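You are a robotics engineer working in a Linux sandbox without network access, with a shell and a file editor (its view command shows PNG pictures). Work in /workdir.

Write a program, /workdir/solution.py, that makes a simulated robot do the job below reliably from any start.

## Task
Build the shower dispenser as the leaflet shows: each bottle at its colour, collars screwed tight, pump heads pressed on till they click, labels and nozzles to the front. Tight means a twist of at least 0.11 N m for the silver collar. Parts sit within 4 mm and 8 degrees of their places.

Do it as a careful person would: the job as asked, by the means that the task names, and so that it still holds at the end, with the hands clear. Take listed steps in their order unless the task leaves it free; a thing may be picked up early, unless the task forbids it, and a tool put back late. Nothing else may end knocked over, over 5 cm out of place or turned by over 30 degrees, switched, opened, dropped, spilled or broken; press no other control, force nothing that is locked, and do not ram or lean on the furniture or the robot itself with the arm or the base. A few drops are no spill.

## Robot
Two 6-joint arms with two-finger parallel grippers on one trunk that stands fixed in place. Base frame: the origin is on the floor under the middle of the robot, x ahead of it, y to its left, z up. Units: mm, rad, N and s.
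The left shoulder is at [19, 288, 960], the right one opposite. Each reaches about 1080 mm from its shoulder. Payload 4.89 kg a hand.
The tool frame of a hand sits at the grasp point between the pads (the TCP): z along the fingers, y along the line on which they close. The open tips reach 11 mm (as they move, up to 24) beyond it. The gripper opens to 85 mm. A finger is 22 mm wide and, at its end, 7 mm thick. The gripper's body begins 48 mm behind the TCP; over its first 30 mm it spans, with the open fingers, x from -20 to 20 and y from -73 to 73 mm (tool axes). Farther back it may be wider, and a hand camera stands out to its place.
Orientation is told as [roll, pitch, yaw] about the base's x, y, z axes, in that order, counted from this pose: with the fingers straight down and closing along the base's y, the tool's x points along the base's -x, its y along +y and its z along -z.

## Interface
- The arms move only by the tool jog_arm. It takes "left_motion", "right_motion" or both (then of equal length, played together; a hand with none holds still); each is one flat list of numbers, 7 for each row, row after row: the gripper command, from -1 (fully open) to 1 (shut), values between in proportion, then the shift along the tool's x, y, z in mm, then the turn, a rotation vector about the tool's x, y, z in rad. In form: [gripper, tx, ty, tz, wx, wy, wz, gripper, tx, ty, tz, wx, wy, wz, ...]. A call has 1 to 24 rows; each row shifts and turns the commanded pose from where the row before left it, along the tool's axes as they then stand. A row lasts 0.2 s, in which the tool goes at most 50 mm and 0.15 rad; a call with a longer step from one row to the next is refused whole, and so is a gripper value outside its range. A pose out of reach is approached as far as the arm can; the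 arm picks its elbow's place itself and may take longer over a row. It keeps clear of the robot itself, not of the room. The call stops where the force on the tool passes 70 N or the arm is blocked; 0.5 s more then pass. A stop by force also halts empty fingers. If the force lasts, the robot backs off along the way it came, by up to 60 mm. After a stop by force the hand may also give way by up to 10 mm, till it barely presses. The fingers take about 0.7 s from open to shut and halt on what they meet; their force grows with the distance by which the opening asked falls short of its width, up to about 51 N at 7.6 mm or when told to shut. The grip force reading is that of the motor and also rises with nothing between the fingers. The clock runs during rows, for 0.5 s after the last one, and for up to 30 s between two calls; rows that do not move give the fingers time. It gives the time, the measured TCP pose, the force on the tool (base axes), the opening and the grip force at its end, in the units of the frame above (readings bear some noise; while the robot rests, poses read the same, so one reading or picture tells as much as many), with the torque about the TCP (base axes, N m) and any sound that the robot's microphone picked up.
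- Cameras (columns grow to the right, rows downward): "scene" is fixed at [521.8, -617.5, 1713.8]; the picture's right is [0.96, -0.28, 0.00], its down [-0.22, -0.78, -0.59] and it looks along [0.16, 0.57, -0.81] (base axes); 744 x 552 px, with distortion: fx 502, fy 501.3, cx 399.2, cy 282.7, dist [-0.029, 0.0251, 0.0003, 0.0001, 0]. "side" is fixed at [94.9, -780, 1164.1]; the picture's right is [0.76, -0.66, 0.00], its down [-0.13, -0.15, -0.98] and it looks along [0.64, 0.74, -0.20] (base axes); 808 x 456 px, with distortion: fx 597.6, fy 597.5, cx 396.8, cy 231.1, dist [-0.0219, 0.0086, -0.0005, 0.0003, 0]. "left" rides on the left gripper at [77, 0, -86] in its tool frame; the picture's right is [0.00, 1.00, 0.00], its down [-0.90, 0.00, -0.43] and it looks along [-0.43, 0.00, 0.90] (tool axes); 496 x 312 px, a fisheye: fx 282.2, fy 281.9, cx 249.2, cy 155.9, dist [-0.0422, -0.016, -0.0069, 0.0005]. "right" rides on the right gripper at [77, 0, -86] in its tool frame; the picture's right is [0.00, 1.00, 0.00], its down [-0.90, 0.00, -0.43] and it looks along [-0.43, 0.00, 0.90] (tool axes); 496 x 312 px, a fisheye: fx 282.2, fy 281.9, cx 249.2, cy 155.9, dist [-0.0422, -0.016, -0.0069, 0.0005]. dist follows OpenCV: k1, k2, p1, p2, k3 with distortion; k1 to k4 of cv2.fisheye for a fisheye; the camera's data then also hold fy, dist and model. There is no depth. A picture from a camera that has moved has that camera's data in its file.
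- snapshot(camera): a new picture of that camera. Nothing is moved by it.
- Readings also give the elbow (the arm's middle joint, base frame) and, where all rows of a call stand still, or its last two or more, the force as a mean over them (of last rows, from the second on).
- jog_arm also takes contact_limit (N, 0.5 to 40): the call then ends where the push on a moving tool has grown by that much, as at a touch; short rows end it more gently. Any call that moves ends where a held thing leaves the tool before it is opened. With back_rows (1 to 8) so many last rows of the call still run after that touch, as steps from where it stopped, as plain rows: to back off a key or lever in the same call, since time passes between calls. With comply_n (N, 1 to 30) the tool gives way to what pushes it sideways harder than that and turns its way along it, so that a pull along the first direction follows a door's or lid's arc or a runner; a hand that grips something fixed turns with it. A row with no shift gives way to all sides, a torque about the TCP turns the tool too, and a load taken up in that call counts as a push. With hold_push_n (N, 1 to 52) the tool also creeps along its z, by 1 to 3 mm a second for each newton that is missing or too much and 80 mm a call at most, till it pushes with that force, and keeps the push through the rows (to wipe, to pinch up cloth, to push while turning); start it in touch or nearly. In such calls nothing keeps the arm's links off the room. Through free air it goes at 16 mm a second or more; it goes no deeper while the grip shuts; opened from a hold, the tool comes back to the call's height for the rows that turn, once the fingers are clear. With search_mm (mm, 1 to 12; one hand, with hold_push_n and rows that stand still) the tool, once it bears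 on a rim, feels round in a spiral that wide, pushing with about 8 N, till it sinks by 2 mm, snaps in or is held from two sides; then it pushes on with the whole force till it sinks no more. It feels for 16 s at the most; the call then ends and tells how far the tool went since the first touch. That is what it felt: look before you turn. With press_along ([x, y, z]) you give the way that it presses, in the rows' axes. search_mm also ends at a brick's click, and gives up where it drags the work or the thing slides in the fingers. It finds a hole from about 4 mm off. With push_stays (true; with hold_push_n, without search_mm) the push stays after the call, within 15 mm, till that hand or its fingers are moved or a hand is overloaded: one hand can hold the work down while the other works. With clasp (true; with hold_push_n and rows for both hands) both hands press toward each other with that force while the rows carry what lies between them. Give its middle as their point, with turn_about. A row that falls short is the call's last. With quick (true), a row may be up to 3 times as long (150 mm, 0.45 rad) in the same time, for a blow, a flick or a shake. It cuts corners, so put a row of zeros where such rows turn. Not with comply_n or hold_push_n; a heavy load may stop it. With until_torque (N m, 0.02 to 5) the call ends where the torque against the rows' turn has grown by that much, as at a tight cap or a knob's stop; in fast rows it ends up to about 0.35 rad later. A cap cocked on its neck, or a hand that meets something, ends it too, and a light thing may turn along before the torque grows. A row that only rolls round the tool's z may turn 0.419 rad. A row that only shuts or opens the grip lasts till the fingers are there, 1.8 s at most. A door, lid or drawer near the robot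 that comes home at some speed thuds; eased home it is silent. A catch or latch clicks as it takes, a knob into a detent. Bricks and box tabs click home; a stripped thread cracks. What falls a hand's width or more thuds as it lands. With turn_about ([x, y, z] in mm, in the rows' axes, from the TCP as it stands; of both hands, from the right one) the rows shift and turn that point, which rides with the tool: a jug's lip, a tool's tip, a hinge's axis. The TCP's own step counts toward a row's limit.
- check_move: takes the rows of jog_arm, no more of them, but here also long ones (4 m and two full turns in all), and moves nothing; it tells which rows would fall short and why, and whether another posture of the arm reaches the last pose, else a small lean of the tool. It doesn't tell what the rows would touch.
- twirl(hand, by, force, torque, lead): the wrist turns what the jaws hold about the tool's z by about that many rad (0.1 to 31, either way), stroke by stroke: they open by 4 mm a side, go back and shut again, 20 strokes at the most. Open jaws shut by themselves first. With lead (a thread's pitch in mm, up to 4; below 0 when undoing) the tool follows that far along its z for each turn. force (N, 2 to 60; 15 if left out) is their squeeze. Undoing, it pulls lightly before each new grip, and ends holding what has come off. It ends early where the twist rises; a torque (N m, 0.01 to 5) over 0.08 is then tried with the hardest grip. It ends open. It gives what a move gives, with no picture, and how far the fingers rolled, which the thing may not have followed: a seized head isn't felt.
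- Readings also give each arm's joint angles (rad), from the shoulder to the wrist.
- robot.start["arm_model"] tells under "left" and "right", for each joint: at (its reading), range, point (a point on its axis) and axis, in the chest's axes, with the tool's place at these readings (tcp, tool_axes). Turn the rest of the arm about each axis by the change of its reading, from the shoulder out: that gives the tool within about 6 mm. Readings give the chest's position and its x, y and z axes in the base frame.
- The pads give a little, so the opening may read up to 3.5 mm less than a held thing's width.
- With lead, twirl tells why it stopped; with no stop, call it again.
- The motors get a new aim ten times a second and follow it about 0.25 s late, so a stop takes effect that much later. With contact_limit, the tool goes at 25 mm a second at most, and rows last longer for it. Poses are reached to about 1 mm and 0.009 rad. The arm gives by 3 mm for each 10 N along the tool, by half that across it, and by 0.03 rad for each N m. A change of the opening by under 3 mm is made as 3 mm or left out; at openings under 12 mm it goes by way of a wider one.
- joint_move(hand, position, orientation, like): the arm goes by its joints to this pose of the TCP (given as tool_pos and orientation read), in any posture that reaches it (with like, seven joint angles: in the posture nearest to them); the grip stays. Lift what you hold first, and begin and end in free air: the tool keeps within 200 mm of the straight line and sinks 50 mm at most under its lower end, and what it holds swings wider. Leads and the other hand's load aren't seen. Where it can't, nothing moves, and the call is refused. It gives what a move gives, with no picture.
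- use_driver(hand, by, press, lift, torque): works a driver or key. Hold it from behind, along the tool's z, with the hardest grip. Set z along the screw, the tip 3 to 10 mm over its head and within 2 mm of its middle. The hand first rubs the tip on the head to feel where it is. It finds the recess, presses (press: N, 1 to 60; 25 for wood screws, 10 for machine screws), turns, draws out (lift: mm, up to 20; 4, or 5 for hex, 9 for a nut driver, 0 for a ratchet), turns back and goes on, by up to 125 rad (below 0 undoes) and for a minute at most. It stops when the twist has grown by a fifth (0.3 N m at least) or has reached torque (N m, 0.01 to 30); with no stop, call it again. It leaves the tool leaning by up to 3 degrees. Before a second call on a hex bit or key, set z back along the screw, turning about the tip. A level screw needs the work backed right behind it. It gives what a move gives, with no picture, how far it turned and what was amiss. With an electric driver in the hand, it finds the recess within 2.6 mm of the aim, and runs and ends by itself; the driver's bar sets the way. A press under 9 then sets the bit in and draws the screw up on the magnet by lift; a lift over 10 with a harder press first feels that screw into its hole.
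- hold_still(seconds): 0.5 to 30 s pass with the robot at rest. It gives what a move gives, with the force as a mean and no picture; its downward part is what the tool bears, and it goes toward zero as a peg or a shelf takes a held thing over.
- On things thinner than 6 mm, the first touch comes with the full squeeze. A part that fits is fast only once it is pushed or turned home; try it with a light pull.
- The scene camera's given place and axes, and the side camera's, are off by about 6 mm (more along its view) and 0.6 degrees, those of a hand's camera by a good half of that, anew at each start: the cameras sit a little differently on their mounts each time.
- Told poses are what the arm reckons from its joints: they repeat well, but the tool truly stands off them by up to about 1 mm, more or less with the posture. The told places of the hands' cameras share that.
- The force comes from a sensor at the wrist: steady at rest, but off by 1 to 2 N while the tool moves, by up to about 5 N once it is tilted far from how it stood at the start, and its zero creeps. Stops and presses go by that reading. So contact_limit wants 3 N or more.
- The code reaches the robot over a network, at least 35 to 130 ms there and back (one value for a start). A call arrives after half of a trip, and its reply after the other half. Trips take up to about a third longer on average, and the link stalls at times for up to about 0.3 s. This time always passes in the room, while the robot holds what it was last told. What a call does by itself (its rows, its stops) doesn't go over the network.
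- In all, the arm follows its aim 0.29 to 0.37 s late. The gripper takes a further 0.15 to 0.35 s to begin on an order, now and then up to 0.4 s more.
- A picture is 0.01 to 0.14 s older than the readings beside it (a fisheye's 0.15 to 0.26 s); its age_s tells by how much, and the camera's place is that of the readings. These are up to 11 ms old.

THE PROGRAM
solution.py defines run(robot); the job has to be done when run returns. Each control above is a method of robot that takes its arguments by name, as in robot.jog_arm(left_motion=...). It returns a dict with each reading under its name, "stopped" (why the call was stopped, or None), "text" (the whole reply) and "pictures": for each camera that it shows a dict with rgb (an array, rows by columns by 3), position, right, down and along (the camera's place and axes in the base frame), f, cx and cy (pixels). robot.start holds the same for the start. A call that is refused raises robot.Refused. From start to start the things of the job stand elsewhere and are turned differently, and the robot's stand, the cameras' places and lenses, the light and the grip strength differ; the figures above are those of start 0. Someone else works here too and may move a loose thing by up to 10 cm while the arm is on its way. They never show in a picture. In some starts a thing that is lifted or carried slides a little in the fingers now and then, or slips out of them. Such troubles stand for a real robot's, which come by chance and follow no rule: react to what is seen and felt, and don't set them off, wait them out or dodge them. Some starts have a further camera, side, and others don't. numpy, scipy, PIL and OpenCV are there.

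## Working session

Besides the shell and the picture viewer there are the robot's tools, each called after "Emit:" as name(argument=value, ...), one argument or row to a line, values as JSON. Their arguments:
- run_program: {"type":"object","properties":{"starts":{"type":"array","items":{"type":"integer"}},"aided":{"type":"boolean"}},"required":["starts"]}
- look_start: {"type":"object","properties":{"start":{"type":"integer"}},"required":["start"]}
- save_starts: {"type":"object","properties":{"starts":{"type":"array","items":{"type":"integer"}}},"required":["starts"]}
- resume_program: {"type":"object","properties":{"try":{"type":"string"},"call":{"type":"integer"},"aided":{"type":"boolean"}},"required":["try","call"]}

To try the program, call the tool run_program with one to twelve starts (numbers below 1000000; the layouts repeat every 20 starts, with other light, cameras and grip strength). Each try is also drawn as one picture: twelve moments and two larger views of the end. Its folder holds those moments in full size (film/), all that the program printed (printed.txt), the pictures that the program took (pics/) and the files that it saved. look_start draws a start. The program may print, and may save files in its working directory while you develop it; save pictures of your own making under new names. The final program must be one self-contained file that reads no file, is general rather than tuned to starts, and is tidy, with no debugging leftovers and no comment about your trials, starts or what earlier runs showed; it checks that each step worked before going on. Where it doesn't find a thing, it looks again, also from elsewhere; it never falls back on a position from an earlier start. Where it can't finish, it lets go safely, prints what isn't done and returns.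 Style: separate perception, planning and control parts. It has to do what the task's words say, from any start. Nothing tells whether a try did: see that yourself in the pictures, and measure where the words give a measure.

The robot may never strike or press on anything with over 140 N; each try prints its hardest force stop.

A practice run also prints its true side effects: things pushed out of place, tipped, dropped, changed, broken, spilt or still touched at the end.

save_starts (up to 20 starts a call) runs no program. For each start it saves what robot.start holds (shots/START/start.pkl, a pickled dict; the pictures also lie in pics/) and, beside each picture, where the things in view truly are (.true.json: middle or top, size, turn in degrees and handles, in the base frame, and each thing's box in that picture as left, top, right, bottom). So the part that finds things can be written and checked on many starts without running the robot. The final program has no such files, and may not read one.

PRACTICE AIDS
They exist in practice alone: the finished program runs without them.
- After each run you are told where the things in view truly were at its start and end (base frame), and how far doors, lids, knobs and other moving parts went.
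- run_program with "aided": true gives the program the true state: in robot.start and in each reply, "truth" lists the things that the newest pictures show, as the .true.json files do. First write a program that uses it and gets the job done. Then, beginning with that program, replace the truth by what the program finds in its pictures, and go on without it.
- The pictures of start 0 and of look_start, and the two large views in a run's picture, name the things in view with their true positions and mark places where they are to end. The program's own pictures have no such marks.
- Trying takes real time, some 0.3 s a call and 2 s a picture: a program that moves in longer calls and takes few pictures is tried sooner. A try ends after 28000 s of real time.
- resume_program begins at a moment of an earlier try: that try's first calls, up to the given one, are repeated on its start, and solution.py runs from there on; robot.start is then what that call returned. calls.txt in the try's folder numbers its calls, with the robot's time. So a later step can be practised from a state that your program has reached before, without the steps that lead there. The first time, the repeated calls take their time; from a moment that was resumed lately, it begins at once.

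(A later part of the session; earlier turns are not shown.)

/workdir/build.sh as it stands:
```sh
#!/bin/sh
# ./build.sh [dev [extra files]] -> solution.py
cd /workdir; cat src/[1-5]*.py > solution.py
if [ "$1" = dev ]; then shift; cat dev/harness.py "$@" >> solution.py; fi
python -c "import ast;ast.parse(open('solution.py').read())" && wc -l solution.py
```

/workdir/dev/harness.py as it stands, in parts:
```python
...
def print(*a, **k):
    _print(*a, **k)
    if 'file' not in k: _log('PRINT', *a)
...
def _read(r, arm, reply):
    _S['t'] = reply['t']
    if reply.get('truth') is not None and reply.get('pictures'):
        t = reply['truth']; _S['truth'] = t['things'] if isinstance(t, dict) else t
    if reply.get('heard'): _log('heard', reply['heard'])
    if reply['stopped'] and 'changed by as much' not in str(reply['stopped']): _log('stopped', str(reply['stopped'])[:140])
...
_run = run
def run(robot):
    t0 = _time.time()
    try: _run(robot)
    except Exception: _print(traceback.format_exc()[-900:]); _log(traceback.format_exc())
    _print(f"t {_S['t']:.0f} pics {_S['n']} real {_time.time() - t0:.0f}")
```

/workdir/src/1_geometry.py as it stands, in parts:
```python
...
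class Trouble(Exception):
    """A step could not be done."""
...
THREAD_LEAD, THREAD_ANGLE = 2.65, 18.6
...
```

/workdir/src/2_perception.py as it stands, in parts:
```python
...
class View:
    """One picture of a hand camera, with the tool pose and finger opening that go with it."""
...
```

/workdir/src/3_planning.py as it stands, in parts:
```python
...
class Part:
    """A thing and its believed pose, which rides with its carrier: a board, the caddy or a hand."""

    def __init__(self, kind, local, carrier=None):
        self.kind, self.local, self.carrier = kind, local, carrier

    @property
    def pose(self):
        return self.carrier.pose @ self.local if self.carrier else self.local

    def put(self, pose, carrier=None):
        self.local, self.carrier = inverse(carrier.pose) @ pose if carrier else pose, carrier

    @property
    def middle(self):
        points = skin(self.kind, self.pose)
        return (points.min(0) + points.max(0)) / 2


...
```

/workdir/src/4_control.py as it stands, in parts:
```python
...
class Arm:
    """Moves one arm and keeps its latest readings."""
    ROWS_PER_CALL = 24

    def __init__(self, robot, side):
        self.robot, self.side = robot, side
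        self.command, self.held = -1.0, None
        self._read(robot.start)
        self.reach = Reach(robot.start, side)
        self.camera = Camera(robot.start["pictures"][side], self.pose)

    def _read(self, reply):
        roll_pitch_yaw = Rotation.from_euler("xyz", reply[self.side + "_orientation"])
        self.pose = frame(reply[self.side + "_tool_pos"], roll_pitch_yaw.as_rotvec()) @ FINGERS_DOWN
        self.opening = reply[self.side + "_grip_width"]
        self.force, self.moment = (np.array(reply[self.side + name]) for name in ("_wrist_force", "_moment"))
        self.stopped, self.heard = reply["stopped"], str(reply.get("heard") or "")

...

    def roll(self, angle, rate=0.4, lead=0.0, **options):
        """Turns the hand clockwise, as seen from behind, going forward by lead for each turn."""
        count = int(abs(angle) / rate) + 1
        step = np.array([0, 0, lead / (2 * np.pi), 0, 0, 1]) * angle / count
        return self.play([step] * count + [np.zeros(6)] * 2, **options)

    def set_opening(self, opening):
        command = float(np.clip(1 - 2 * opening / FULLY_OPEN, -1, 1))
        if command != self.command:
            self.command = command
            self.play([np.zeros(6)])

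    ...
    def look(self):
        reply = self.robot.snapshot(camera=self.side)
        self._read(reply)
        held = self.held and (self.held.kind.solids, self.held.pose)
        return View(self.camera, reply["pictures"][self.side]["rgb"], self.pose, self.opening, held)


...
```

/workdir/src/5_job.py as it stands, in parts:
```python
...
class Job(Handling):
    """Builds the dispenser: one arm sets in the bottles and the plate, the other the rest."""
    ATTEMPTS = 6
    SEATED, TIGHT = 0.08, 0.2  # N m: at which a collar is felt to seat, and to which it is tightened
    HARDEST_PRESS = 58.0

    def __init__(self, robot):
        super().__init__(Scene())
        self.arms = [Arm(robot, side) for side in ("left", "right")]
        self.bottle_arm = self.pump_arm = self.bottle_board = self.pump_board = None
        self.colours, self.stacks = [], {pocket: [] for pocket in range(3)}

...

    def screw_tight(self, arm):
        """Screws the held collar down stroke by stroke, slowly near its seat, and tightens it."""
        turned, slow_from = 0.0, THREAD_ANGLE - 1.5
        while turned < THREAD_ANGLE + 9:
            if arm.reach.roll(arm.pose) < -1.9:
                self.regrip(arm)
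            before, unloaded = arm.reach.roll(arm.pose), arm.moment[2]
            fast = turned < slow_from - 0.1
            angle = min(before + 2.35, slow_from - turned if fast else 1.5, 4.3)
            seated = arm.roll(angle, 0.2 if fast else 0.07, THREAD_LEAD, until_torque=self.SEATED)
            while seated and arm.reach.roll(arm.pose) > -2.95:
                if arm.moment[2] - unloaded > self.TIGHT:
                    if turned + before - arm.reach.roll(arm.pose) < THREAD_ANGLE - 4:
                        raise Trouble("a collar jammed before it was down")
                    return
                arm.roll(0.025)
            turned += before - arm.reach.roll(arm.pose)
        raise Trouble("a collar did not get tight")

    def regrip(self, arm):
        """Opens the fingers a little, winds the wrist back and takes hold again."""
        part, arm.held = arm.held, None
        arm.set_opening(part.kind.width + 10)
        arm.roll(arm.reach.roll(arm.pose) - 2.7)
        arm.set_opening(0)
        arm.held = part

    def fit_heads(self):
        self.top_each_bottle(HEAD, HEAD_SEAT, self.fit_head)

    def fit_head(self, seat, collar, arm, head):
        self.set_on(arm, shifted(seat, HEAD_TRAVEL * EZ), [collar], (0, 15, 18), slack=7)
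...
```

```bash
cd /workdir && python - <<'E'
import re
p='src/4_control.py'; s=open(p).read()
s=s.replace('''        reply = self.robot.snapshot(camera=self.side)
        self._read(reply)
        held = self.held and (self.held.kind.solids, self.held.pose)
        return View(self.camera, reply["pictures"][self.side]["rgb"], self.pose, self.opening, held)''','''        picture = self.robot.snapshot(camera=self.side)["pictures"][self.side]
        held = self.held and (self.held.kind.solids, self.held.pose)
        return View(self.camera, picture["rgb"], self.pose, self.opening, held)''')
open(p,'w').write(s)
p='dev/harness.py'; s=open(p).read()
s=s.replace('''    if reply.get('truth') is not None and reply.get('pictures'):
        t = reply['truth']; _S['truth'] = t['things'] if isinstance(t, dict) else t
''','')
s=s.replace('''def run(robot):
    t0 = _time.time()
    try: _run(robot)''','''class _Spy:
    def __init__(s, robot): s._r = robot
    def __getattr__(s, k): return getattr(s._r, k)
    def snapshot(s, **k):
        reply = s._r.snapshot(**k); t = reply.get('truth')
        if t is not None: _S['truth'] = t['things'] if isinstance(t, dict) else t
        return reply
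def run(robot):
    t0 = _time.time()
    try: _run(_Spy(robot))''')
open(p,'w').write(s)
E
./build.sh dev
```

```text
1540 solution.py
```

Emit:
run_program(
  starts=[0],
  aided=true,
)

```text
start 0: the program ran to its end; ended at 779 s after 381 calls; force stops 0; side effects: none; picture: runs/008_start0/film.png
truly, at the start (base frame, mm): dispenser caddy middle [703.0, -110.0, 857.0], turned 138.0 degrees; green shampoo bottle middle [740.0, 135.0, 899.0], turned -84.0 degrees; white pump middle [747.0, -275.0, 906.0], turned -90.0 degrees; purple conditioner bottle middle [722.0, 294.0, 899.0], turned -84.0 degrees; white pump middle [747.0, -355.0, 906.0], turned -90.0 degrees; orange body wash bottle middle [719.0, 230.0, 899.0], turned 89.0 degrees; white pump middle [747.0, -435.0, 906.0], turned -90.0 degrees; black lock plate middle [641.0, 204.0, 857.0], turned -84.0 degrees; silver collar middle [690.0, -275.0, 855.0], turned -90.0 degrees; black pump head middle [628.0, -295.0, 856.0], turned -6.0 degrees; silver collar middle [690.0, -355.0, 855.0], turned -90.0 degrees; black pump head middle [630.0, -356.0, 856.0], turned 0.0 degrees; silver collar middle [690.0, -435.0, 855.0], turned -90.0 degrees; black pump head middle [630.0, -436.0, 856.0], turned 0.0 degrees; bottle board middle [691.0, 210.0, 846.0], turned -84.0 degrees; pump board middle [685.0, -355.0, 878.0], turned -90.0 degrees
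truly, at the end (base frame, mm): dispenser caddy middle [669.0, -72.0, 857.0], turned -90.0 degrees; green shampoo bottle middle [669.0, -12.0, 901.0], turned -92.0 degrees; white pump middle [669.0, -11.0, 921.0], turned -98.0 degrees; purple conditioner bottle middle [670.0, -71.0, 901.0], turned -92.0 degrees; white pump middle [669.0, -71.0, 921.0], turned -88.0 degrees; orange body wash bottle middle [669.0, -132.0, 901.0], turned -93.0 degrees; white pump middle [669.0, -132.0, 921.0], turned -98.0 degrees; black lock plate middle [668.0, -72.0, 935.0], turned -90.0 degrees; silver collar middle [669.0, -12.0, 950.0], turned -90.0 degrees; black pump head middle [658.0, -11.0, 979.0], turned -89.0 degrees; silver collar middle [670.0, -71.0, 950.0], turned -94.0 degrees; black pump head middle [658.0, -71.0, 978.0], turned -90.0 degrees; silver collar middle [669.0, -132.0, 950.0], turned -93.0 degrees; black pump head middle [658.0, -133.0, 978.0], turned -90.0 degrees; pump board middle [685.0, -355.0, 878.0], turned -90.0 degrees; bottle board middle [691.0, 210.0, 846.0], turned -84.0 degrees
truly, parts that move: make-up drawer slides from 0 (shut) to 360 (open) mm: 0 at the start, 0 to 0 on the way, 0 at the end; UV steriliser start button slides from 0 (shut) to 2 (open) mm: -0 at the start, -0 to -0 on the way, -0 at the end; UV steriliser lid turns from 0 (shut) to 105 (open) degrees: -0 at the start, -0 to -0 on the way, -0 at the end; wax pot's bail turns from 0 (shut) to 180 (open) degrees: -0 at the start, -0 to -0 on the way, -0 at the end; nail drawer slides from 0 (shut) to 360 (open) mm: 0 at the start, 0 to 0 on the way, 0 at the end
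The dispenser is built.
t 779 pics 70 real 1274
```

View /workdir/runs/008_start0/film.png

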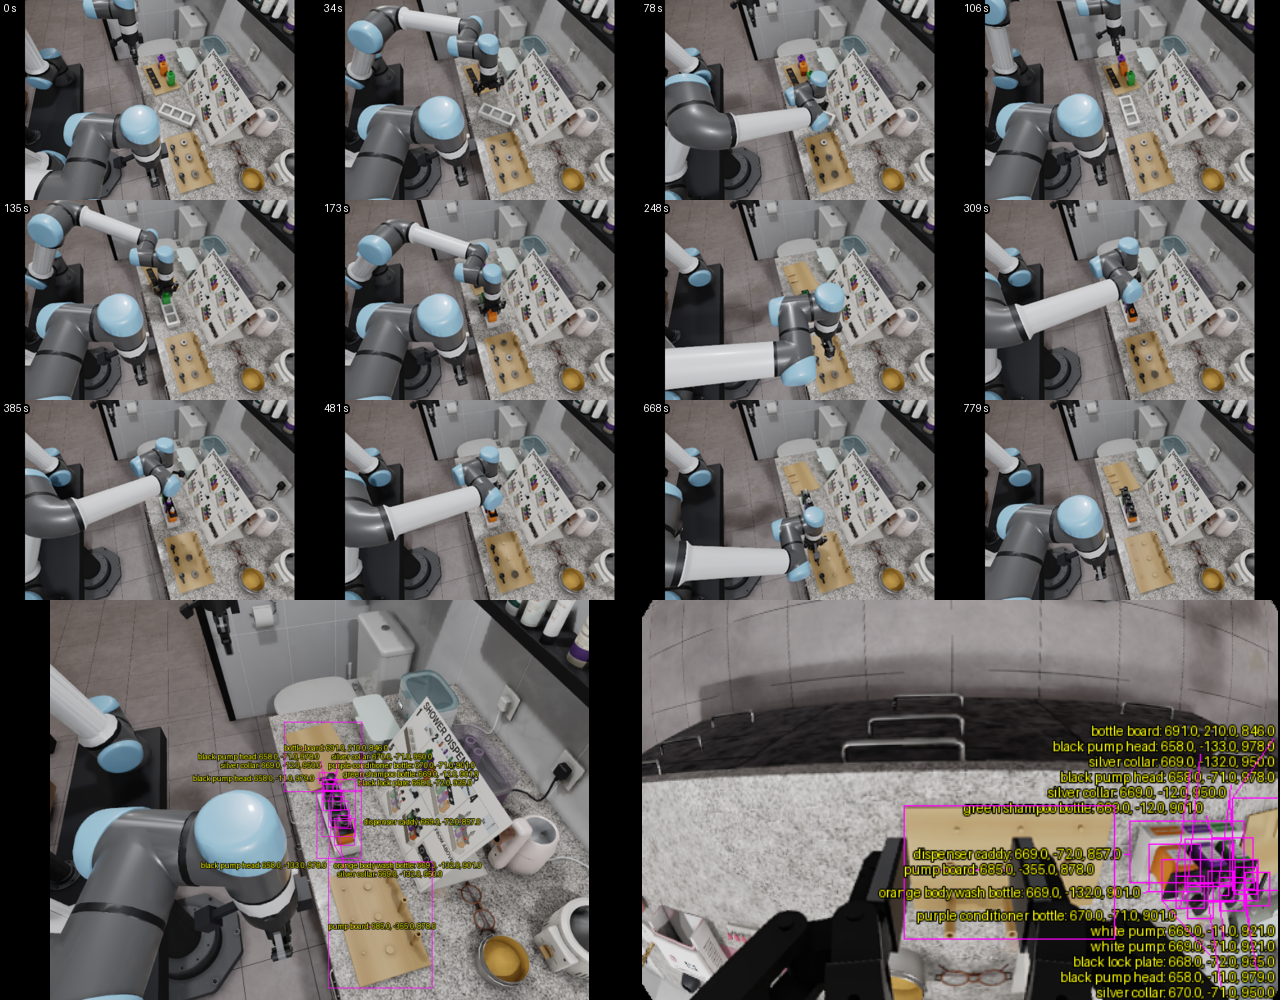

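```bash
cd /workdir && cp solution.py dev/v1_solution.py && cut -c1-230 runs/008_start0/log.txt | awk 'NR<=130'
```

```text
62s #12 refit board sup 0.72 n612 d [3.2 0.7 0. ] -0.1 err [  6.4 566.4   0.9   6.4   0. ]
62s #12 refit board sup 0.87 n617 d [-1.3  1.2  0. ] -0.2 err [ 0.1 -1.3  0.9  0.   0. ]
62s #12 recognise green bottle ['[740.5 136.  846.9] 5 t0 err [ 0.5  1.   0.9 -0.7  0. ]']
62s #12 recognise purple bottle []
62s #12 recognise orange bottle ['[718.4 230.5 846.9] -3 t0 err [-0.6  0.5  0.9 -2.4  0. ]']
62s #12 recognise green bottle []
62s #12 recognise purple bottle []
62s #12 recognise orange bottle []
62s counter 838.9075928598104 ['err [  6.4 566.4   0.9   6.4   0. ]', 'err [ 0.1 -1.3  0.9  0.   0. ]']
62s tags ['green', 'purple', 'orange'] [ 703.  -109.7  838.9] 139.0
73s #13 refit caddy sup 0.96 n286 d [-0.3 -0.   0. ] -0.1 err [-0.3  0.3  0.9  0.5  0. ]
78s #14 refit caddy sup 0.81 n176 d [0.  0.2 0. ] -0.1 err [-0.2  0.5  0.9  0.4  0. ]
80s took caddy w 72.0 yaw -41 at [ 702.5 -109.5  869.5]
99s #15 refit caddy sup 0.98 n307 d [-1.1  0.5  0. ] -0.1 err [-0.9  0.1  0.9 -0.2  0. ]
99s tags ['green', 'purple', 'orange'] [668.1 -71.9 838.9] -90.0
113s #18 recognise lock plate ['[641.6 205.  855.8] 97 t0 err [0.6 1.  0.8 0.5 0. ]']
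113s #18 recognise green bottle ['[740.5 135.3 846.9] 5 t0 err [ 0.5  0.3  0.9 -1.2  0. ]']
113s #18 recognise purple bottle ['[722.1 294.8 846.9] 8 t0 err [0.1 0.8 0.9 2.5 0. ]']
113s #18 recognise orange bottle ['[719.  230.8 846.9] -2 t0 err [-0.   0.8  0.9 -0.9  0. ]']
120s #19 refit green bottle sup 0.73 n201 d [-0.1 -0.7  0. ] 1.8 err [ 0.4 -0.4  0.9  0.6  0. ]
126s #20 refit green bottle sup 0.70 n212 d [ 0.4 -0.   0. ] 0.2 err [ 0.8 -0.4  0.9  0.9  0. ]
128s took green bottle w 44.8 yaw -83 at [740.9 134.3 930.8]
130s #21 refit caddy sup 0.77 n64 d [1.9 0.3 0. ] 0.4 err [1.  0.4 0.9 0.2 0. ]
130s #21 grip green bottle w 44.8 sup 0.56 d [ 1.  -0.   1.1] [0.  1.5 0. ] prior err [ 0.4 -0.2  0.8 -0.2  1. ]
135s lowered green bottle True off [-0.1  0.3  0.5] F [0.4 0.1 1.9]
142s #22 refit caddy sup 0.97 n252 d [-0.9  0.7  0. ] -0.1 err [0.  1.1 0.9 0.1 0. ]
142s #22 refit green bottle sup 0.87 n155 d [ 0.6 -0.4  0. ] -0.6 err [ 0.5  1.   0.6 -0.5  0. ]
148s #23 refit orange bottle sup 0.80 n201 d [-0.3  0.3  0. ] 0.9 err [-0.4  1.1  0.9  0.   0. ]
154s #24 refit orange bottle sup 0.72 n212 d [ 0.  -0.2  0. ] 0.5 err [-0.3  0.9  0.9  0.5  0. ]
156s took orange bottle w 45.2 yaw 89 at [719.4 230.7 930.9]
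164s #25 refit caddy sup 0.84 n163 d [ 0.4 -0.9  0. ] -0.1 err [0.4 0.2 0.9 0.  0. ]
164s #25 grip orange bottle w 45.2 sup 0.52 d [-0.2  0.   0.5] [ 0.   0.2 -0. ] prior err [0.  0.1 1.7 0.4 0. ]
172s lowered orange bottle True off [ 0.5 -0.3  0.1] F [0.1 0.  1.3]
179s #26 refit caddy sup 0.95 n186 d [-0.4  1.1  0. ] -0.1 err [ 0.1  1.3  0.9 -0.1  0. ]
179s #26 refit orange bottle sup 0.69 n155 d [ 0.5 -0.8  0. ] -0.9 err [ 1.   1.2  1.2 -0.9  0. ]
185s #27 refit purple bottle sup 0.91 n201 d [-0.2 -0.5  0. ] -1.7 err [-0.1  0.2  0.9  0.8  0. ]
191s #28 refit purple bottle sup 0.82 n212 d [ 0.8 -0.5  0. ] 0.4 err [ 0.7 -0.3  0.9  1.2  0. ]
193s took purple bottle w 45.2 yaw -83 at [722.7 293.7 930.9]
197s #29 refit caddy sup 0.97 n93 d [ 0.6 -0.7  0. ] 0.1 err [0.7 0.6 0.9 0.  0. ]
197s #29 grip purple bottle w 45.2 sup 0.58 d [ 1.5 -0.   1. ] [-0.   2.1 -0. ] prior err [0.5 0.2 0.9 0.3 1. ]
206s lowered purple bottle True off [ 0.4 -1.5 -0.2] F [0.4 0.  1.3]
213s #30 refit caddy sup 0.87 n135 d [-0.8  1.   0. ] 0.0 err [-0.1  1.6  0.9  0.1  0. ]
213s #30 refit purple bottle sup 0.78 n155 d [-0.  -0.1  0. ] -0.4 err [ 0.3  1.   0.9 -0.4  0. ]
219s #31 refit lock plate sup 0.92 n282 d [ 0.5 -0.7  0. ] 0.1 err [1.2 0.3 0.8 0.6 0. ]
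223s #32 refit lock plate sup 0.90 n233 d [0.1 0.1 0. ] -0.0 err [1.3 0.4 0.8 0.6 0. ]
225s took lock plate w 40.0 yaw -83 at [642.2 204.2 877. ]
229s #33 refit caddy sup 0.96 n59 d [ 0.8 -1.   0. ] -0.0 err [0.6 0.5 0.9 0.1 0. ]
229s #33 grip lock plate w 40.0 sup 0.66 d [ 1.2  0.  -1.4] [-0.   0.7  0. ] prior err [ 0.2 -0.   0.6 -0.2  0. ]
229s #33 refit green bottle top sup 0.97 n33 d [0.2 0.1 0. ] 0.0 err [ 1.4  0.5  0.6 -0.5  0. ]
229s #33 refit purple bottle top sup 1.00 n33 d [0.2 0.1 0. ] 0.0 err [ 1.3  0.1  0.9 -0.4  0. ]
229s #33 refit orange bottle top sup 0.00 n0 d [0. 0. 0.] 0.0 err [ 1.7  0.5  1.2 -0.8  0. ]
234s lowered lock plate True off [ 0.3 -0.5  1.2] F [ 0.4 -0.3  2. ]
241s #34 refit caddy sup 0.94 n119 d [-0.8  0.6  0. ] 0.1 err [-0.2  1.1  0.9  0.2  0. ]
241s #34 refit lock plate sup 0.80 n206 d [ 0.9  0.5 -0.7] 0.1 err [0.8 0.7 0.2 0.3 0. ]
255s #37 refit board sup 0.97 n150 d [-0.5  0.4  0. ] 0.0 err [-0.4 -0.9  0.9  0.   0. ]
255s #37 recognise collar ['[ 689.6 -275.4  846.9] 1 t0 err [-0.4 -0.4  0.9 -0.   0. ]', '[ 689.7 -435.7  846.9] 2 t0 err [-0.3 -0.7  0.9 -0.   0. ]', '[ 689.7 -355.7  846.9] 2 t0 err [-0.3 -0.7  0.9 -0.   0. ]']
255s #37 recognise pump head ['[ 629.  -284.1  846.9] -6 t0 err [-0.2 -0.5  0.9  0.1  0. ]', '[ 630.  -345.6  846.9] -1 t0 err [ 0.  -1.1  0.9 -1.1  0. ]', '[ 630.  -425.9  846.9] -0 t0 err [-0.  -1.4  0.9 -0.3  0. ]']
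261s #38 refit board sup 0.97 n83 d [-0.2  0.7  0. ] -0.0 err [-0.6 -0.2  0.9  0.   0. ]
266s #39 refit board sup 0.90 n86 d [0.1 0.2 0. ] -0.0 err [-0.6 -0.   0.9 -0.   0. ]
268s took pump w 12.0 yaw -0 at [ 746.2 -275.2  969.4]
271s #40 refit caddy sup 0.92 n92 d [ 0.1 -1.3  0. ] -0.2 err [-0.  -0.2  0.9  0.   0. ]
271s #40 grip pump w 12.0 sup 0.56 d [-1.1 -0.   1.5] [-0.  -0.5  0. ] prior err [0.1 0.1 0.4 0.  0. ]
271s #40 refit green bottle top sup 1.00 n28 d [-0.2  0.1  0. ] 0.0 err [ 0.6 -0.1  0.6 -0.6  0. ]
278s lowered pump True off [ 0.8 -0.2  0.8] F [0.2 0.5 1.6]
284s #41 refit caddy sup 0.90 n115 d [-0.2 -0.1  0. ] -0.0 err [-0.2 -0.3  0.9 -0.   0. ]
284s #41 refit pump top sup 0.84 n73 d [ 0.  -0.2  0. ] 0.0 err [ 0.2 -0.5  0.1  0.   0. ]
289s #42 refit board sup 0.91 n86 d [-0.1 -0.3  0. ] 0.1 err [-0.7 -0.5  0.9  0.1  0. ]
294s #43 refit board sup 0.87 n86 d [-0.2  0.6  0. ] -0.0 err [-0.9  0.1  0.9  0.1  0. ]
295s took pump w 12.0 yaw 0 at [ 745.7 -355.6  968.4]
299s #44 refit caddy sup 0.94 n114 d [-0.4  0.2  0. ] -0.1 err [-0.6 -0.1  0.9 -0.2  0. ]
299s #44 grip pump w 12.0 sup 0.51 d [-1.  -0.   0.9] [-0.  -0.7 -0. ] prior err [-0.5 -1.1  1.8  0.   0. ]
299s #44 refit purple bottle top sup 0.98 n28 d [-0. -0.  0.] 0.0 err [ 0.  -0.5  0.9 -0.6  0. ]
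306s lowered pump True off [0.5 0.4 0.8] F [0.4 0.2 1.3]
311s #45 refit caddy sup 0.94 n108 d [ 0.5 -0.1  0. ] 0.0 err [-0.1 -0.2  0.9 -0.1  0. ]
311s #45 refit pump top sup 0.82 n73 d [ 0. -0.  0.] 0.0 err [ 0.  -1.1  0.4  0.   0. ]
317s #46 refit board sup 0.90 n89 d [-0.2  0.5  0. ] -0.1 err [-0.9  0.1  0.9 -0.   0. ]
322s #47 refit board sup 0.87 n91 d [ 0.1 -0.1  0. ] 0.0 err [-0.8 -0.   0.9  0.   0. ]
323s took pump w 12.0 yaw -0 at [ 746.3 -434.7  968.2]
327s #48 refit caddy sup 1.00 n111 d [-0.5 -0.1  0. ] 0.0 err [-0.6 -0.2  0.9 -0.1  0. ]
327s #48 grip pump w 12.0 sup 0.64 d [-2.2 -0.   2.1] [ 0.  -0.3 -0. ] prior err [-0.9  0.2  1.1  0.   1. ]
327s #48 refit orange bottle top sup 1.00 n29 d [ 0.1 -0.3  0. ] 0.0 err [ 0.4 -0.6  1.2 -1.   0. ]
334s lowered pump True off [1.  0.2 0.4] F [-0.2  0.6  0.5]
339s #49 refit caddy sup 0.99 n111 d [-0.  0.  0.] -0.0 err [-0.6 -0.2  0.9 -0.1  0. ]
339s #49 refit pump top sup 0.76 n73 d [ 0.5 -0.5  0. ] 0.0 err [-0.2 -0.8  0.7 -0.   0. ]
344s #50 refit collar sup 0.77 n90 d [-0.6  0.4  0. ] -1.0 err [-1.  -0.   0.9 -0.   0. ]
348s #51 refit collar sup 0.71 n90 d [-0.   0.1  0. ] -3.4 err [-1.   0.1  0.9 -0.   0. ]
350s took collar w 32.1 yaw -1 at [ 689.  -275.   873.3]
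354s #52 refit caddy sup 0.90 n112 d [0.1 0.2 0. ] 0.1 err [-0.5  0.   0.9  0.   0. ]
354s #52 grip collar w 32.1 sup 0.87 d [-1.5  0.   0.8] [-0.   1.1  0. ] prior err [-0.6  0.1  0.9  0.   0. ]
354s #52 refit pump top sup 0.86 n72 d [ 0.1 -0.1  0. ] 0.0 err [-0.  -0.3  0.1  0.   0. ]
360s lowered collar True off [-0.3  0.3  0.4] F [0.  0.6 1.8]
364s roll 1.94 -> -2.35 z 976.0 F [0.4 0.2 0.2] M 0.030 False
377s roll 4.30 -> -1.60 z 973.7 F [-0.7  0.9  3.4] M 0.020 False
380s roll 0.75 -> -2.35 z 973.2 F [0.2 0.5 3.2] M 0.030 False
393s roll 4.30 -> -1.60 z 970.7 F [-0.4  0.8  2.8] M 0.040 False
395s roll 0.75 -> -2.35 z 970.4 F [0.3 1.  3.1] M 0.030 False
408s roll 4.30 -> -1.60 z 968.4 F [-1.1  1.2  0.5] M 0.030 False
410s roll 0.75 -> -2.35 z 967.9 F [0.5 0.7 2.8] M 0.030 False
421s stopped stopped in row 23 (right hand): the torque grew by the amount asked; the commanded pose is now the measured one
421s roll 1.50 -> 1.22 z 967.0 F [0.4 0.  0.4] M 0.010 True
422s roll 0.03 -> 1.20 z 966.8 F [ 0.  -0.2  0. ] M 0.100 False
424s roll 0.03 -> 1.18 z 966.8 F [0.1 0.2 0.2] M 0.140 False
425s roll 0.03 -> 1.15 z 966.8 F [0.1 0.  0.3] M 0.130 False
426s roll 0.03 -> 1.12 z 966.8 F [ 0.  -0.2  0.2] M 0.130 False
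428s roll 0.03 -> 1.10 z 966.7 F [ 0.  -0.1  0.2] M 0.160 False
429s roll 0.03 -> 1.08 z 966.7 F [0.3 0.  0.5] M 0.180 False
430s roll 0.03 -> 1.05 z 966.7 F [0.6 0.3 0.1] M 0.200 False
432s roll 0.03 -> 1.03 z 966.7 F [0.3 0.2 0.1] M 0.180 False
433s roll 0.03 -> 1.00 z 966.7 F [0.6 0.  0. ] M 0.210 False
434s roll 0.03 -> 0.98 z 966.7 F [ 0.2 -0.3  0.2] M 0.210 False
435s roll 0.03 -> 0.96 z 966.7 F [ 0.5  0.1 -0.2] M 0.210 False
437s roll 0.03 -> 0.93 z 966.7 F [0.4 0.2 0.1] M 0.200 False
438s roll 0.03 -> 0.91 z 966.6 F [0.2 0.2 0. ] M 0.190 False
439s roll 0.03 -> 0.88 z 966.6 F [0.2 0.2 0. ] M 0.270 False
448s #53 refit collar sup 0.75 n90 d [-0.8  0.6  0. ] 0.6 err [-1.1 -0.   0.9 -0.   0. ]
453s #54 refit collar sup 0.71 n90 d [-0.3  0.1  0. ] -2.1 err [-1.4  0.   0.9 -0.   0. ]
455s took collar w 32.1 yaw 1 at [ 688.9 -354.9  873.4]
459s #55 refit caddy sup 0.94 n115 d [-0.  -0.3  0. ] -0.1 err [-0.5 -0.3  0.9 -0.   0. ]
459s #55 grip collar w 32.1 sup 0.94 d [-1.7  0.   1. ] [0.  0.7 0. ] prior err [-1.3  0.   1.5 -0.   0. ]
459s #55 refit pump top sup 0.91 n70 d [-0.2  0.2  0. ] 0.0 err [-0.5 -1.1  0.4  0.   0. ]
465s lowered collar True off [0.1 0.4 0.4] F [0.4 0.3 1.6]
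469s roll 2.02 -> -2.35 z 975.9 F [-0.8  0.8  0.3] M 0.030 False
481s roll 4.30 -> -1.60 z 973.8 F [-1.5  0.9  3.5] M 0.060 False
483s roll 0.75 -> -2.35 z 973.3 F [-1.6  1.3  3.3] M 0.050 False
497s roll 4.30 -> -1.60 z 971.1 F [-0.4  0.9  2.9] M 0.040 False
499s roll 0.75 -> -2.35 z 970.7 F [0.3 1.4 2.9] M 0.050 False
512s roll 4.30 -> -1.60 z 968.4 F [-0.4  1.3  0.9] M 0.040 False
514s roll 0.67 -> -2.27 z 968.0 F [-0.8  1.3  0.2] M 0.060 False
526s stopped stopped in row 23 (right hand): the torque grew by the amount asked; the commanded pose is now the measured one
526s roll 1.50 -> 1.20 z 967.2 F [-0.4  0.5  0.3] M 0.050 True
```

```bash
cd /workdir && cut -c1-200 runs/008_start0/log.txt | awk 'NR>130' | grep -v 'roll [0-4]\.[3-9]' ; ls runs/008_start0 | grep -v pkl; ls runs/008_start0/pics | wc -l; ls -l --time-style=full-iso runs/008_start0/*.pkl | awk '{print $7, $9}' | cut -c1-8,19- | awk 'NR%3==1'
```

```text
527s roll 0.03 -> 1.18 z 967.2 F [0.3 0.7 0.7] M 0.120 False
528s roll 0.03 -> 1.15 z 967.2 F [0.  1.  0.2] M 0.120 False
530s roll 0.03 -> 1.13 z 967.2 F [0.1 0.2 0.7] M 0.130 False
531s roll 0.03 -> 1.11 z 967.2 F [0.1 0.3 0.1] M 0.160 False
532s roll 0.03 -> 1.08 z 967.2 F [0.2 0.5 0.4] M 0.160 False
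533s roll 0.03 -> 1.06 z 967.2 F [0.1 0.2 0.4] M 0.170 False
535s roll 0.03 -> 1.03 z 967.1 F [0.4 0.5 0.4] M 0.170 False
536s roll 0.03 -> 1.01 z 967.1 F [0.5 0.4 0.6] M 0.180 False
537s roll 0.03 -> 0.98 z 967.1 F [0.1 0.6 0.3] M 0.210 False
538s roll 0.03 -> 0.96 z 967.1 F [0.2 0.3 0.4] M 0.220 False
540s roll 0.03 -> 0.93 z 967.1 F [ 0.  -0.4  0.4] M 0.220 False
541s roll 0.03 -> 0.91 z 967.1 F [0.  0.5 0.5] M 0.230 False
542s roll 0.03 -> 0.88 z 967.1 F [0.1 0.5 0.4] M 0.220 False
544s roll 0.03 -> 0.86 z 967.1 F [ 0.3 -0.1  0.2] M 0.220 False
545s roll 0.03 -> 0.84 z 967.1 F [0.2 0.1 0.2] M 0.390 False
554s #56 refit collar sup 0.76 n90 d [-0.6  0.1  0. ] 0.5 err [-0.9 -0.6  0.9  0.   0. ]
558s #57 refit collar sup 0.72 n90 d [-0.5  0.5  0. ] -3.7 err [-1.4 -0.1  0.9  0.   0. ]
560s took collar w 32.1 yaw 1 at [ 689.4 -435.3  873.1]
564s #58 refit caddy sup 1.00 n100 d [0.2 0.3 0. ] -0.1 err [-0.3 -0.   0.9 -0.2  0. ]
564s #58 grip collar w 32.1 sup 0.86 d [-1.7  0.   1.4] [ 0.   0.7 -0. ] prior err [-0.9 -0.6  1.1 -0.   0. ]
564s #58 refit pump top sup 0.80 n71 d [-0.9  0.2  0. ] 0.0 err [ 0.  -0.4  0.7 -0.   0. ]
570s lowered collar True off [-0.4  0.4  0.4] F [0.  0.2 1.5]
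573s roll 2.10 -> -2.35 z 975.8 F [-2.9  0.5  1.2] M 0.060 False
632s stopped stopped in row 22 (right hand): the torque grew by the amount asked; the commanded pose is now the measured one
633s roll 0.03 -> 1.24 z 966.7 F [-0.3  0.5  0.6] M 0.070 False
635s roll 0.03 -> 1.22 z 966.7 F [-0.3  0.4  0.3] M 0.120 False
636s roll 0.03 -> 1.19 z 966.6 F [0.4 0.6 0.3] M 0.130 False
637s roll 0.03 -> 1.17 z 966.8 F [-0.3  0.5  0.5] M 0.150 False
639s roll 0.03 -> 1.15 z 967.0 F [-0.2  0.1  0.3] M 0.160 False
641s roll 0.03 -> 1.12 z 967.1 F [-0.2  0.1  0.1] M 0.160 False
642s roll 0.03 -> 1.10 z 967.2 F [-1.1  0.6  0.4] M 0.160 False
643s roll 0.03 -> 1.07 z 967.4 F [-0.8  0.6  0.2] M 0.200 False
644s roll 0.03 -> 1.05 z 967.5 F [-0.9  0.6  0.7] M 0.200 False
647s roll 0.03 -> 1.02 z 967.5 F [-0.5  0.3  0.9] M 0.190 False
648s roll 0.03 -> 1.00 z 967.5 F [-0.3  0.4  0.3] M 0.210 False
649s roll 0.03 -> 0.97 z 967.4 F [-0.8  0.7  0.8] M 0.220 False
650s roll 0.03 -> 0.95 z 967.4 F [-0.6  0.5  0.6] M 0.210 False
652s roll 0.03 -> 0.92 z 967.3 F [-2.4  1.   0.6] M 0.220 False
653s roll 0.03 -> 0.90 z 967.3 F [-1.1  0.7  0.5] M 0.210 False
654s roll 0.03 -> 0.88 z 967.2 F [-0.7  0.7  0.4] M 0.320 False
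662s #59 refit pump head sup 0.89 n126 d [-0.1 -0.4  0. ] 0.3 err [-0.2 -0.9  0.9  0.3  0. ]
667s #60 refit pump head sup 0.82 n123 d [-0.1 -0.2  0. ] 0.1 err [-0.4 -1.1  0.9  0.4  0. ]
668s took pump head w 22.8 yaw 84 at [ 629.  -284.7  873.5]
673s #61 refit caddy sup 0.88 n113 d [-0.  -0.6  0. ] 0.2 err [-0.4 -0.6  0.9  0.   0. ]
673s #61 grip pump head w 22.8 sup 0.67 d [-0.8 -0.   1.9] [-0.   2.   0.7] prior err [-0.5 -0.7  1.5  0.1  1. ]
673s #61 refit collar top sup 0.77 n66 d [-1.   0.7  0. ] 0.0 err [-0.8  0.4  0.6 -0.   0. ]
678s lowered pump head True off [ 0.  -0.  -0.6] F [0.4 0.  0.6]
683s heard snap
684s pressed True 996.5 [-0.2  0.2  9. ]
691s #62 refit caddy sup 0.88 n111 d [0.9 0.4 0. ] 0.1 err [ 0.5 -0.2  0.9  0.2  0. ]
691s #62 refit pump head sup 0.79 n94 d [-0.8 -1.1  0. ] 0.2 err [-0.5 -1.2  0.6 -0.6  2. ]
701s #63 refit pump head sup 0.92 n127 d [-0.2  0.   0. ] 1.1 err [-0.2 -1.   0.9 -0.   0. ]
705s #64 refit pump head sup 0.87 n122 d [-0.  0.  0.] -0.0 err [-0.2 -1.   0.9 -0.   0. ]
707s took pump head w 22.8 yaw 90 at [ 630.2 -345.9  873.7]
712s #65 refit caddy sup 0.94 n114 d [-0.7  0.2  0. ] -0.2 err [-0.2  0.   0.9 -0.1  0. ]
712s #65 grip pump head w 22.8 sup 0.69 d [-0.8 -0.   1.6] [-0.   2.2  0.6] prior err [0.  0.  1.1 0.3 1. ]
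712s #65 refit collar top sup 0.77 n66 d [-0.9 -0.3  0. ] 0.0 err [-0.5  0.2  0.9 -0.   0. ]
716s lowered pump head True off [0.4 0.6 0.1] F [-0.2  0.1 -0.1]
724s heard snap
725s pressed True 993.7 [ 1.2  0.7 10.2]
733s #66 refit caddy sup 0.89 n111 d [ 0.7 -0.1  0. ] 0.0 err [ 0.5 -0.1  0.9 -0.1  0. ]
733s #66 refit pump head sup 0.78 n94 d [-1.   0.2  0. ] 0.8 err [-0.2  0.1  0.9  0.7  0. ]
743s #67 refit pump head sup 0.92 n128 d [-0.   0.6  0. ] 0.3 err [-0.1 -0.8  0.9 -0.   0. ]
747s #68 refit pump head sup 0.86 n122 d [ 0.1 -0.1  0. ] -0.1 err [ 0.  -0.9  0.9 -0.1  0. ]
749s took pump head w 22.8 yaw 90 at [ 630.  -425.6  874.2]
754s #69 refit caddy sup 0.98 n111 d [-0.5 -0.2  0. ] -0.1 err [ 0.1 -0.3  0.9 -0.2  0. ]
754s #69 grip pump head w 22.8 sup 0.66 d [-0.8 -0.   1.6] [-0.   2.   0.3] prior err [-0.3 -0.5  1.1  0.1  1. ]
754s #69 refit collar top sup 0.78 n68 d [-1.5  0.7  0. ] 0.0 err [-0.9 -0.8  1.2  0.   0. ]
758s lowered pump head True off [ 0.4 -0.1 -0.6] F [ 0.2 -0.1  0.1]
764s heard snap
765s pressed True 996.2 [0.4 0.7 8.8]
773s #70 refit caddy sup 0.93 n70 d [0.4 0.5 0. ] 0.1 err [ 0.4  0.3  0.9 -0.1  0. ]
773s #70 refit pump head sup 0.92 n94 d [-0.3 -0.5  0. ] 0.5 err [-0.3  0.3  1.2  0.4  0. ]
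773s PRINT The dispenser is built.
calls.txt
film
film.png
log.txt
pics
printed.txt
solution.py
148
02:29:26 runs/008_start0/001_survey.pkl
02:29:39 runs/008_start0/004_survey.pkl
02:29:55 runs/008_start0/007_survey.pkl
02:30:11 runs/008_start0/010_survey.pkl
02:30:40 runs/008_start0/013_set_out_caddy-take.pkl
02:31:15 runs/008_start0/016_fit_bottles.pkl
02:31:29 runs/008_start0/019_fit_bottles-take.pkl
02:31:53 runs/008_start0/022_fit_bottles-inspect.pkl
02:32:16 runs/008_start0/025_fit_bottles-aim.pkl
02:32:42 runs/008_start0/028_fit_bottles-take-lies_between_fingers.pkl
02:33:14 runs/008_start0/031_fit_plate-take.pkl
02:33:40 runs/008_start0/034_fit_plate-inspect.pkl
02:33:52 runs/008_start0/037_fit_pumps.pkl
02:34:11 runs/008_start0/040_fit_pumps-aim.pkl
02:34:38 runs/008_start0/043_fit_pumps-take-lies_between_fingers.pkl
02:35:09 runs/008_start0/046_fit_pumps-take.pkl
02:35:40 runs/008_start0/049_fit_pumps-inspect.pkl
02:35:58 runs/008_start0/052_fit_collars-aim.pkl
02:40:25 runs/008_start0/055_fit_collars-aim.pkl
02:44:09 runs/008_start0/058_fit_collars-aim.pkl
02:47:27 runs/008_start0/061_fit_heads-aim.pkl
02:48:19 runs/008_start0/064_fit_heads-take-lies_between_fingers.pkl
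02:49:30 runs/008_start0/067_fit_heads-take.pkl
02:50:33 runs/008_start0/070_fit_heads-inspect.pkl
```

```bash
cd /workdir && for d in runs/006_start*; do echo $d $(ls -l --time-style=full-iso $d/*.pkl | awk '{print $7}' | cut -c1-8 | sort | sed -n '1p;$p') $(tail -1 $d/calls.txt | cut -c1-30); done; nproc; free -g | head -2; grep -h -i "M \[" runs/006_start22/printed.txt | grep -i -E "scr|tight" | cut -c1-160 | tail -20
```

```text
runs/006_start22 01:21:28 01:40:28 455 740.3 s snapshot
runs/006_start29 01:21:30 01:22:59 73 85.2 s snapshot
runs/006_start34 01:21:29 01:40:19 495 760.5 s snapshot
runs/006_start38 01:21:29 01:40:13 456 737.8 s snapshot
2
               total        used        free      shared  buff/cache   available
Mem:               3           0           3           0           0           3
```

```bash
cd /workdir && awk '{t=$2; d=t-p; p=t; if (NR>20 && NR<75) printf "%s %.1f %s | ", $1, d, $4} END {print ""}' runs/008_start0/calls.txt
```

```text
21 0.1 snapshot | 22 3.5 jog_arm | 23 0.1 snapshot | 24 3.7 jog_arm | 25 0.1 snapshot | 26 3.7 jog_arm | 27 0.1 snapshot | 28 6.0 jog_arm | 29 10.9 jog_arm | 30 0.0 snapshot | 31 1.6 jog_arm | 32 3.6 jog_arm | 33 0.1 snapshot | 34 2.1 jog_arm | 35 2.7 jog_arm | 36 4.7 jog_arm | 37 3.1 jog_arm | 38 1.2 jog_arm | 39 1.7 jog_arm | 40 5.3 jog_arm | 41 0.1 snapshot | 42 4.1 jog_arm | 43 2.9 jog_arm | 44 0.1 snapshot | 45 2.7 jog_arm | 46 0.2 snapshot | 47 3.9 jog_arm | 48 0.1 snapshot | 49 4.0 jog_arm | 50 2.9 jog_arm | 51 0.1 snapshot | 52 1.5 jog_arm | 53 4.1 jog_arm | 54 0.0 snapshot | 55 2.2 jog_arm | 56 2.8 jog_arm | 57 0.2 snapshot | 58 1.5 jog_arm | 59 2.9 jog_arm | 60 1.2 jog_arm | 61 1.9 jog_arm | 62 4.3 jog_arm | 63 0.1 snapshot | 64 1.4 jog_arm | 65 4.1 jog_arm | 66 0.1 snapshot | 67 1.5 jog_arm |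 68 4.1 jog_arm | 69 0.1 snapshot | 70 2.1 jog_arm | 71 5.5 jog_arm | 72 2.1 jog_arm | 73 0.1 snapshot | 74 1.5 jog_arm | 
```

```bash
cd /workdir && python - <<'E'
p='src/5_job.py'; s=open(p).read()
a=s.index('    def screw_tight(self, arm):'); b=s.index('    def fit_heads(self):')
s=s[:a]+'''    def screw_tight(self, arm):
        """Screws the held collar down stroke by stroke, slowly near its seat, and tightens it."""
        turned, unloaded = 0.0, arm.moment[2]
        while turned < THREAD_ANGLE + 9:
            free_run = THREAD_ANGLE - 0.6 - turned
            fast = free_run > 0.1
            if arm.roll_left < (0.5 if fast else 1.6):
                unloaded = self.regrip(arm)
            before = arm.roll_left
            seated = arm.roll(min(before, free_run if fast else 1.2), 0.3 if fast else 0.06, THREAD_LEAD,
                              until_torque=self.SEATED)
            while seated and arm.roll_left > 0 and arm.moment[2] - unloaded < self.TIGHT:
                arm.roll(0.025)
            turned += before - arm.roll_left
            if seated and arm.moment[2] - unloaded >= self.TIGHT:
                if turned < THREAD_ANGLE - 4:
                    raise Trouble("a collar jammed before it was down")
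                return
        raise Trouble("a collar did not get tight")

    def regrip(self, arm):
        """Opens the fingers a little, winds the wrist back and takes hold again; gives the unloaded twist."""
        part, arm.held = arm.held, None
        arm.set_opening(part.kind.width + 10)
        arm.roll(arm.roll_left - 2 * arm.ROLL_RANGE)
        unloaded = arm.moment[2]
        arm.set_opening(0)
        arm.held = part
        return unloaded

'''+s[b:]
s=s.replace("SEATED, TIGHT = 0.08, 0.2 ","SEATED, TIGHT = 0.11, 0.175 ")
open(p,'w').write(s)
p='src/4_control.py'; s=open(p).read()
s=s.replace("    ROWS_PER_CALL = 24\n","    ROWS_PER_CALL, ROLL_RANGE = 24, 2.8\n")
s=s.replace('''    def roll(self, angle, rate''','''    @property
    def roll_left(self):
        """How far the hand can still turn clockwise."""
        return self.reach.roll(self.pose) + self.ROLL_RANGE

    def roll(self, angle, rate''')
open(p,'w').write(s)
E
./build.sh dev; cat > dev/sum.py <<'E'
#!/usr/bin/env python
# dev/sum.py RUNPREFIX : short digest of logs
import sys,glob,re
import numpy as np
for d in sorted(glob.glob(f'/workdir/runs/{sys.argv[1]}_start*'),key=lambda d:int(d.split('start')[-1])):
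    print('==',d.split('/')[-1])
    try: L=open(d+'/log.txt').read().splitlines()
    except Exception: print('no log'); continue
    for l in L:
        show=any(k in l for k in ('PRINT','RAISED','FEEL','logerr','Error','False off','pressed False','thud','crack'))
        if ' stopped ' in l and 'torque grew' not in l: show=True
        m=re.search(r'err \[([^\]]*)\]',l)
        if m and (' refit ' in l or ' grip ' in l) and 'board' not in l:
            e=np.array(m.group(1).split(),float); sup=float(re.search(r'sup (\S+)',l).group(1))
            if np.hypot(*e[:2])>2.6 or abs(e[2])>3.5 or abs(e[3])>4 or e[4]>4 or (sup<.55 and ' refit ' in l and ' n0 ' not in l): show=True
        if show: print(re.sub(r'\s+',' ',l).replace('[ ','[').replace(' ]',']')[:170])
E
chmod +x dev/sum.py; dev/sum.py 008
```

```text
1548 solution.py
== 008_start0
773s PRINT The dispenser is built.
```

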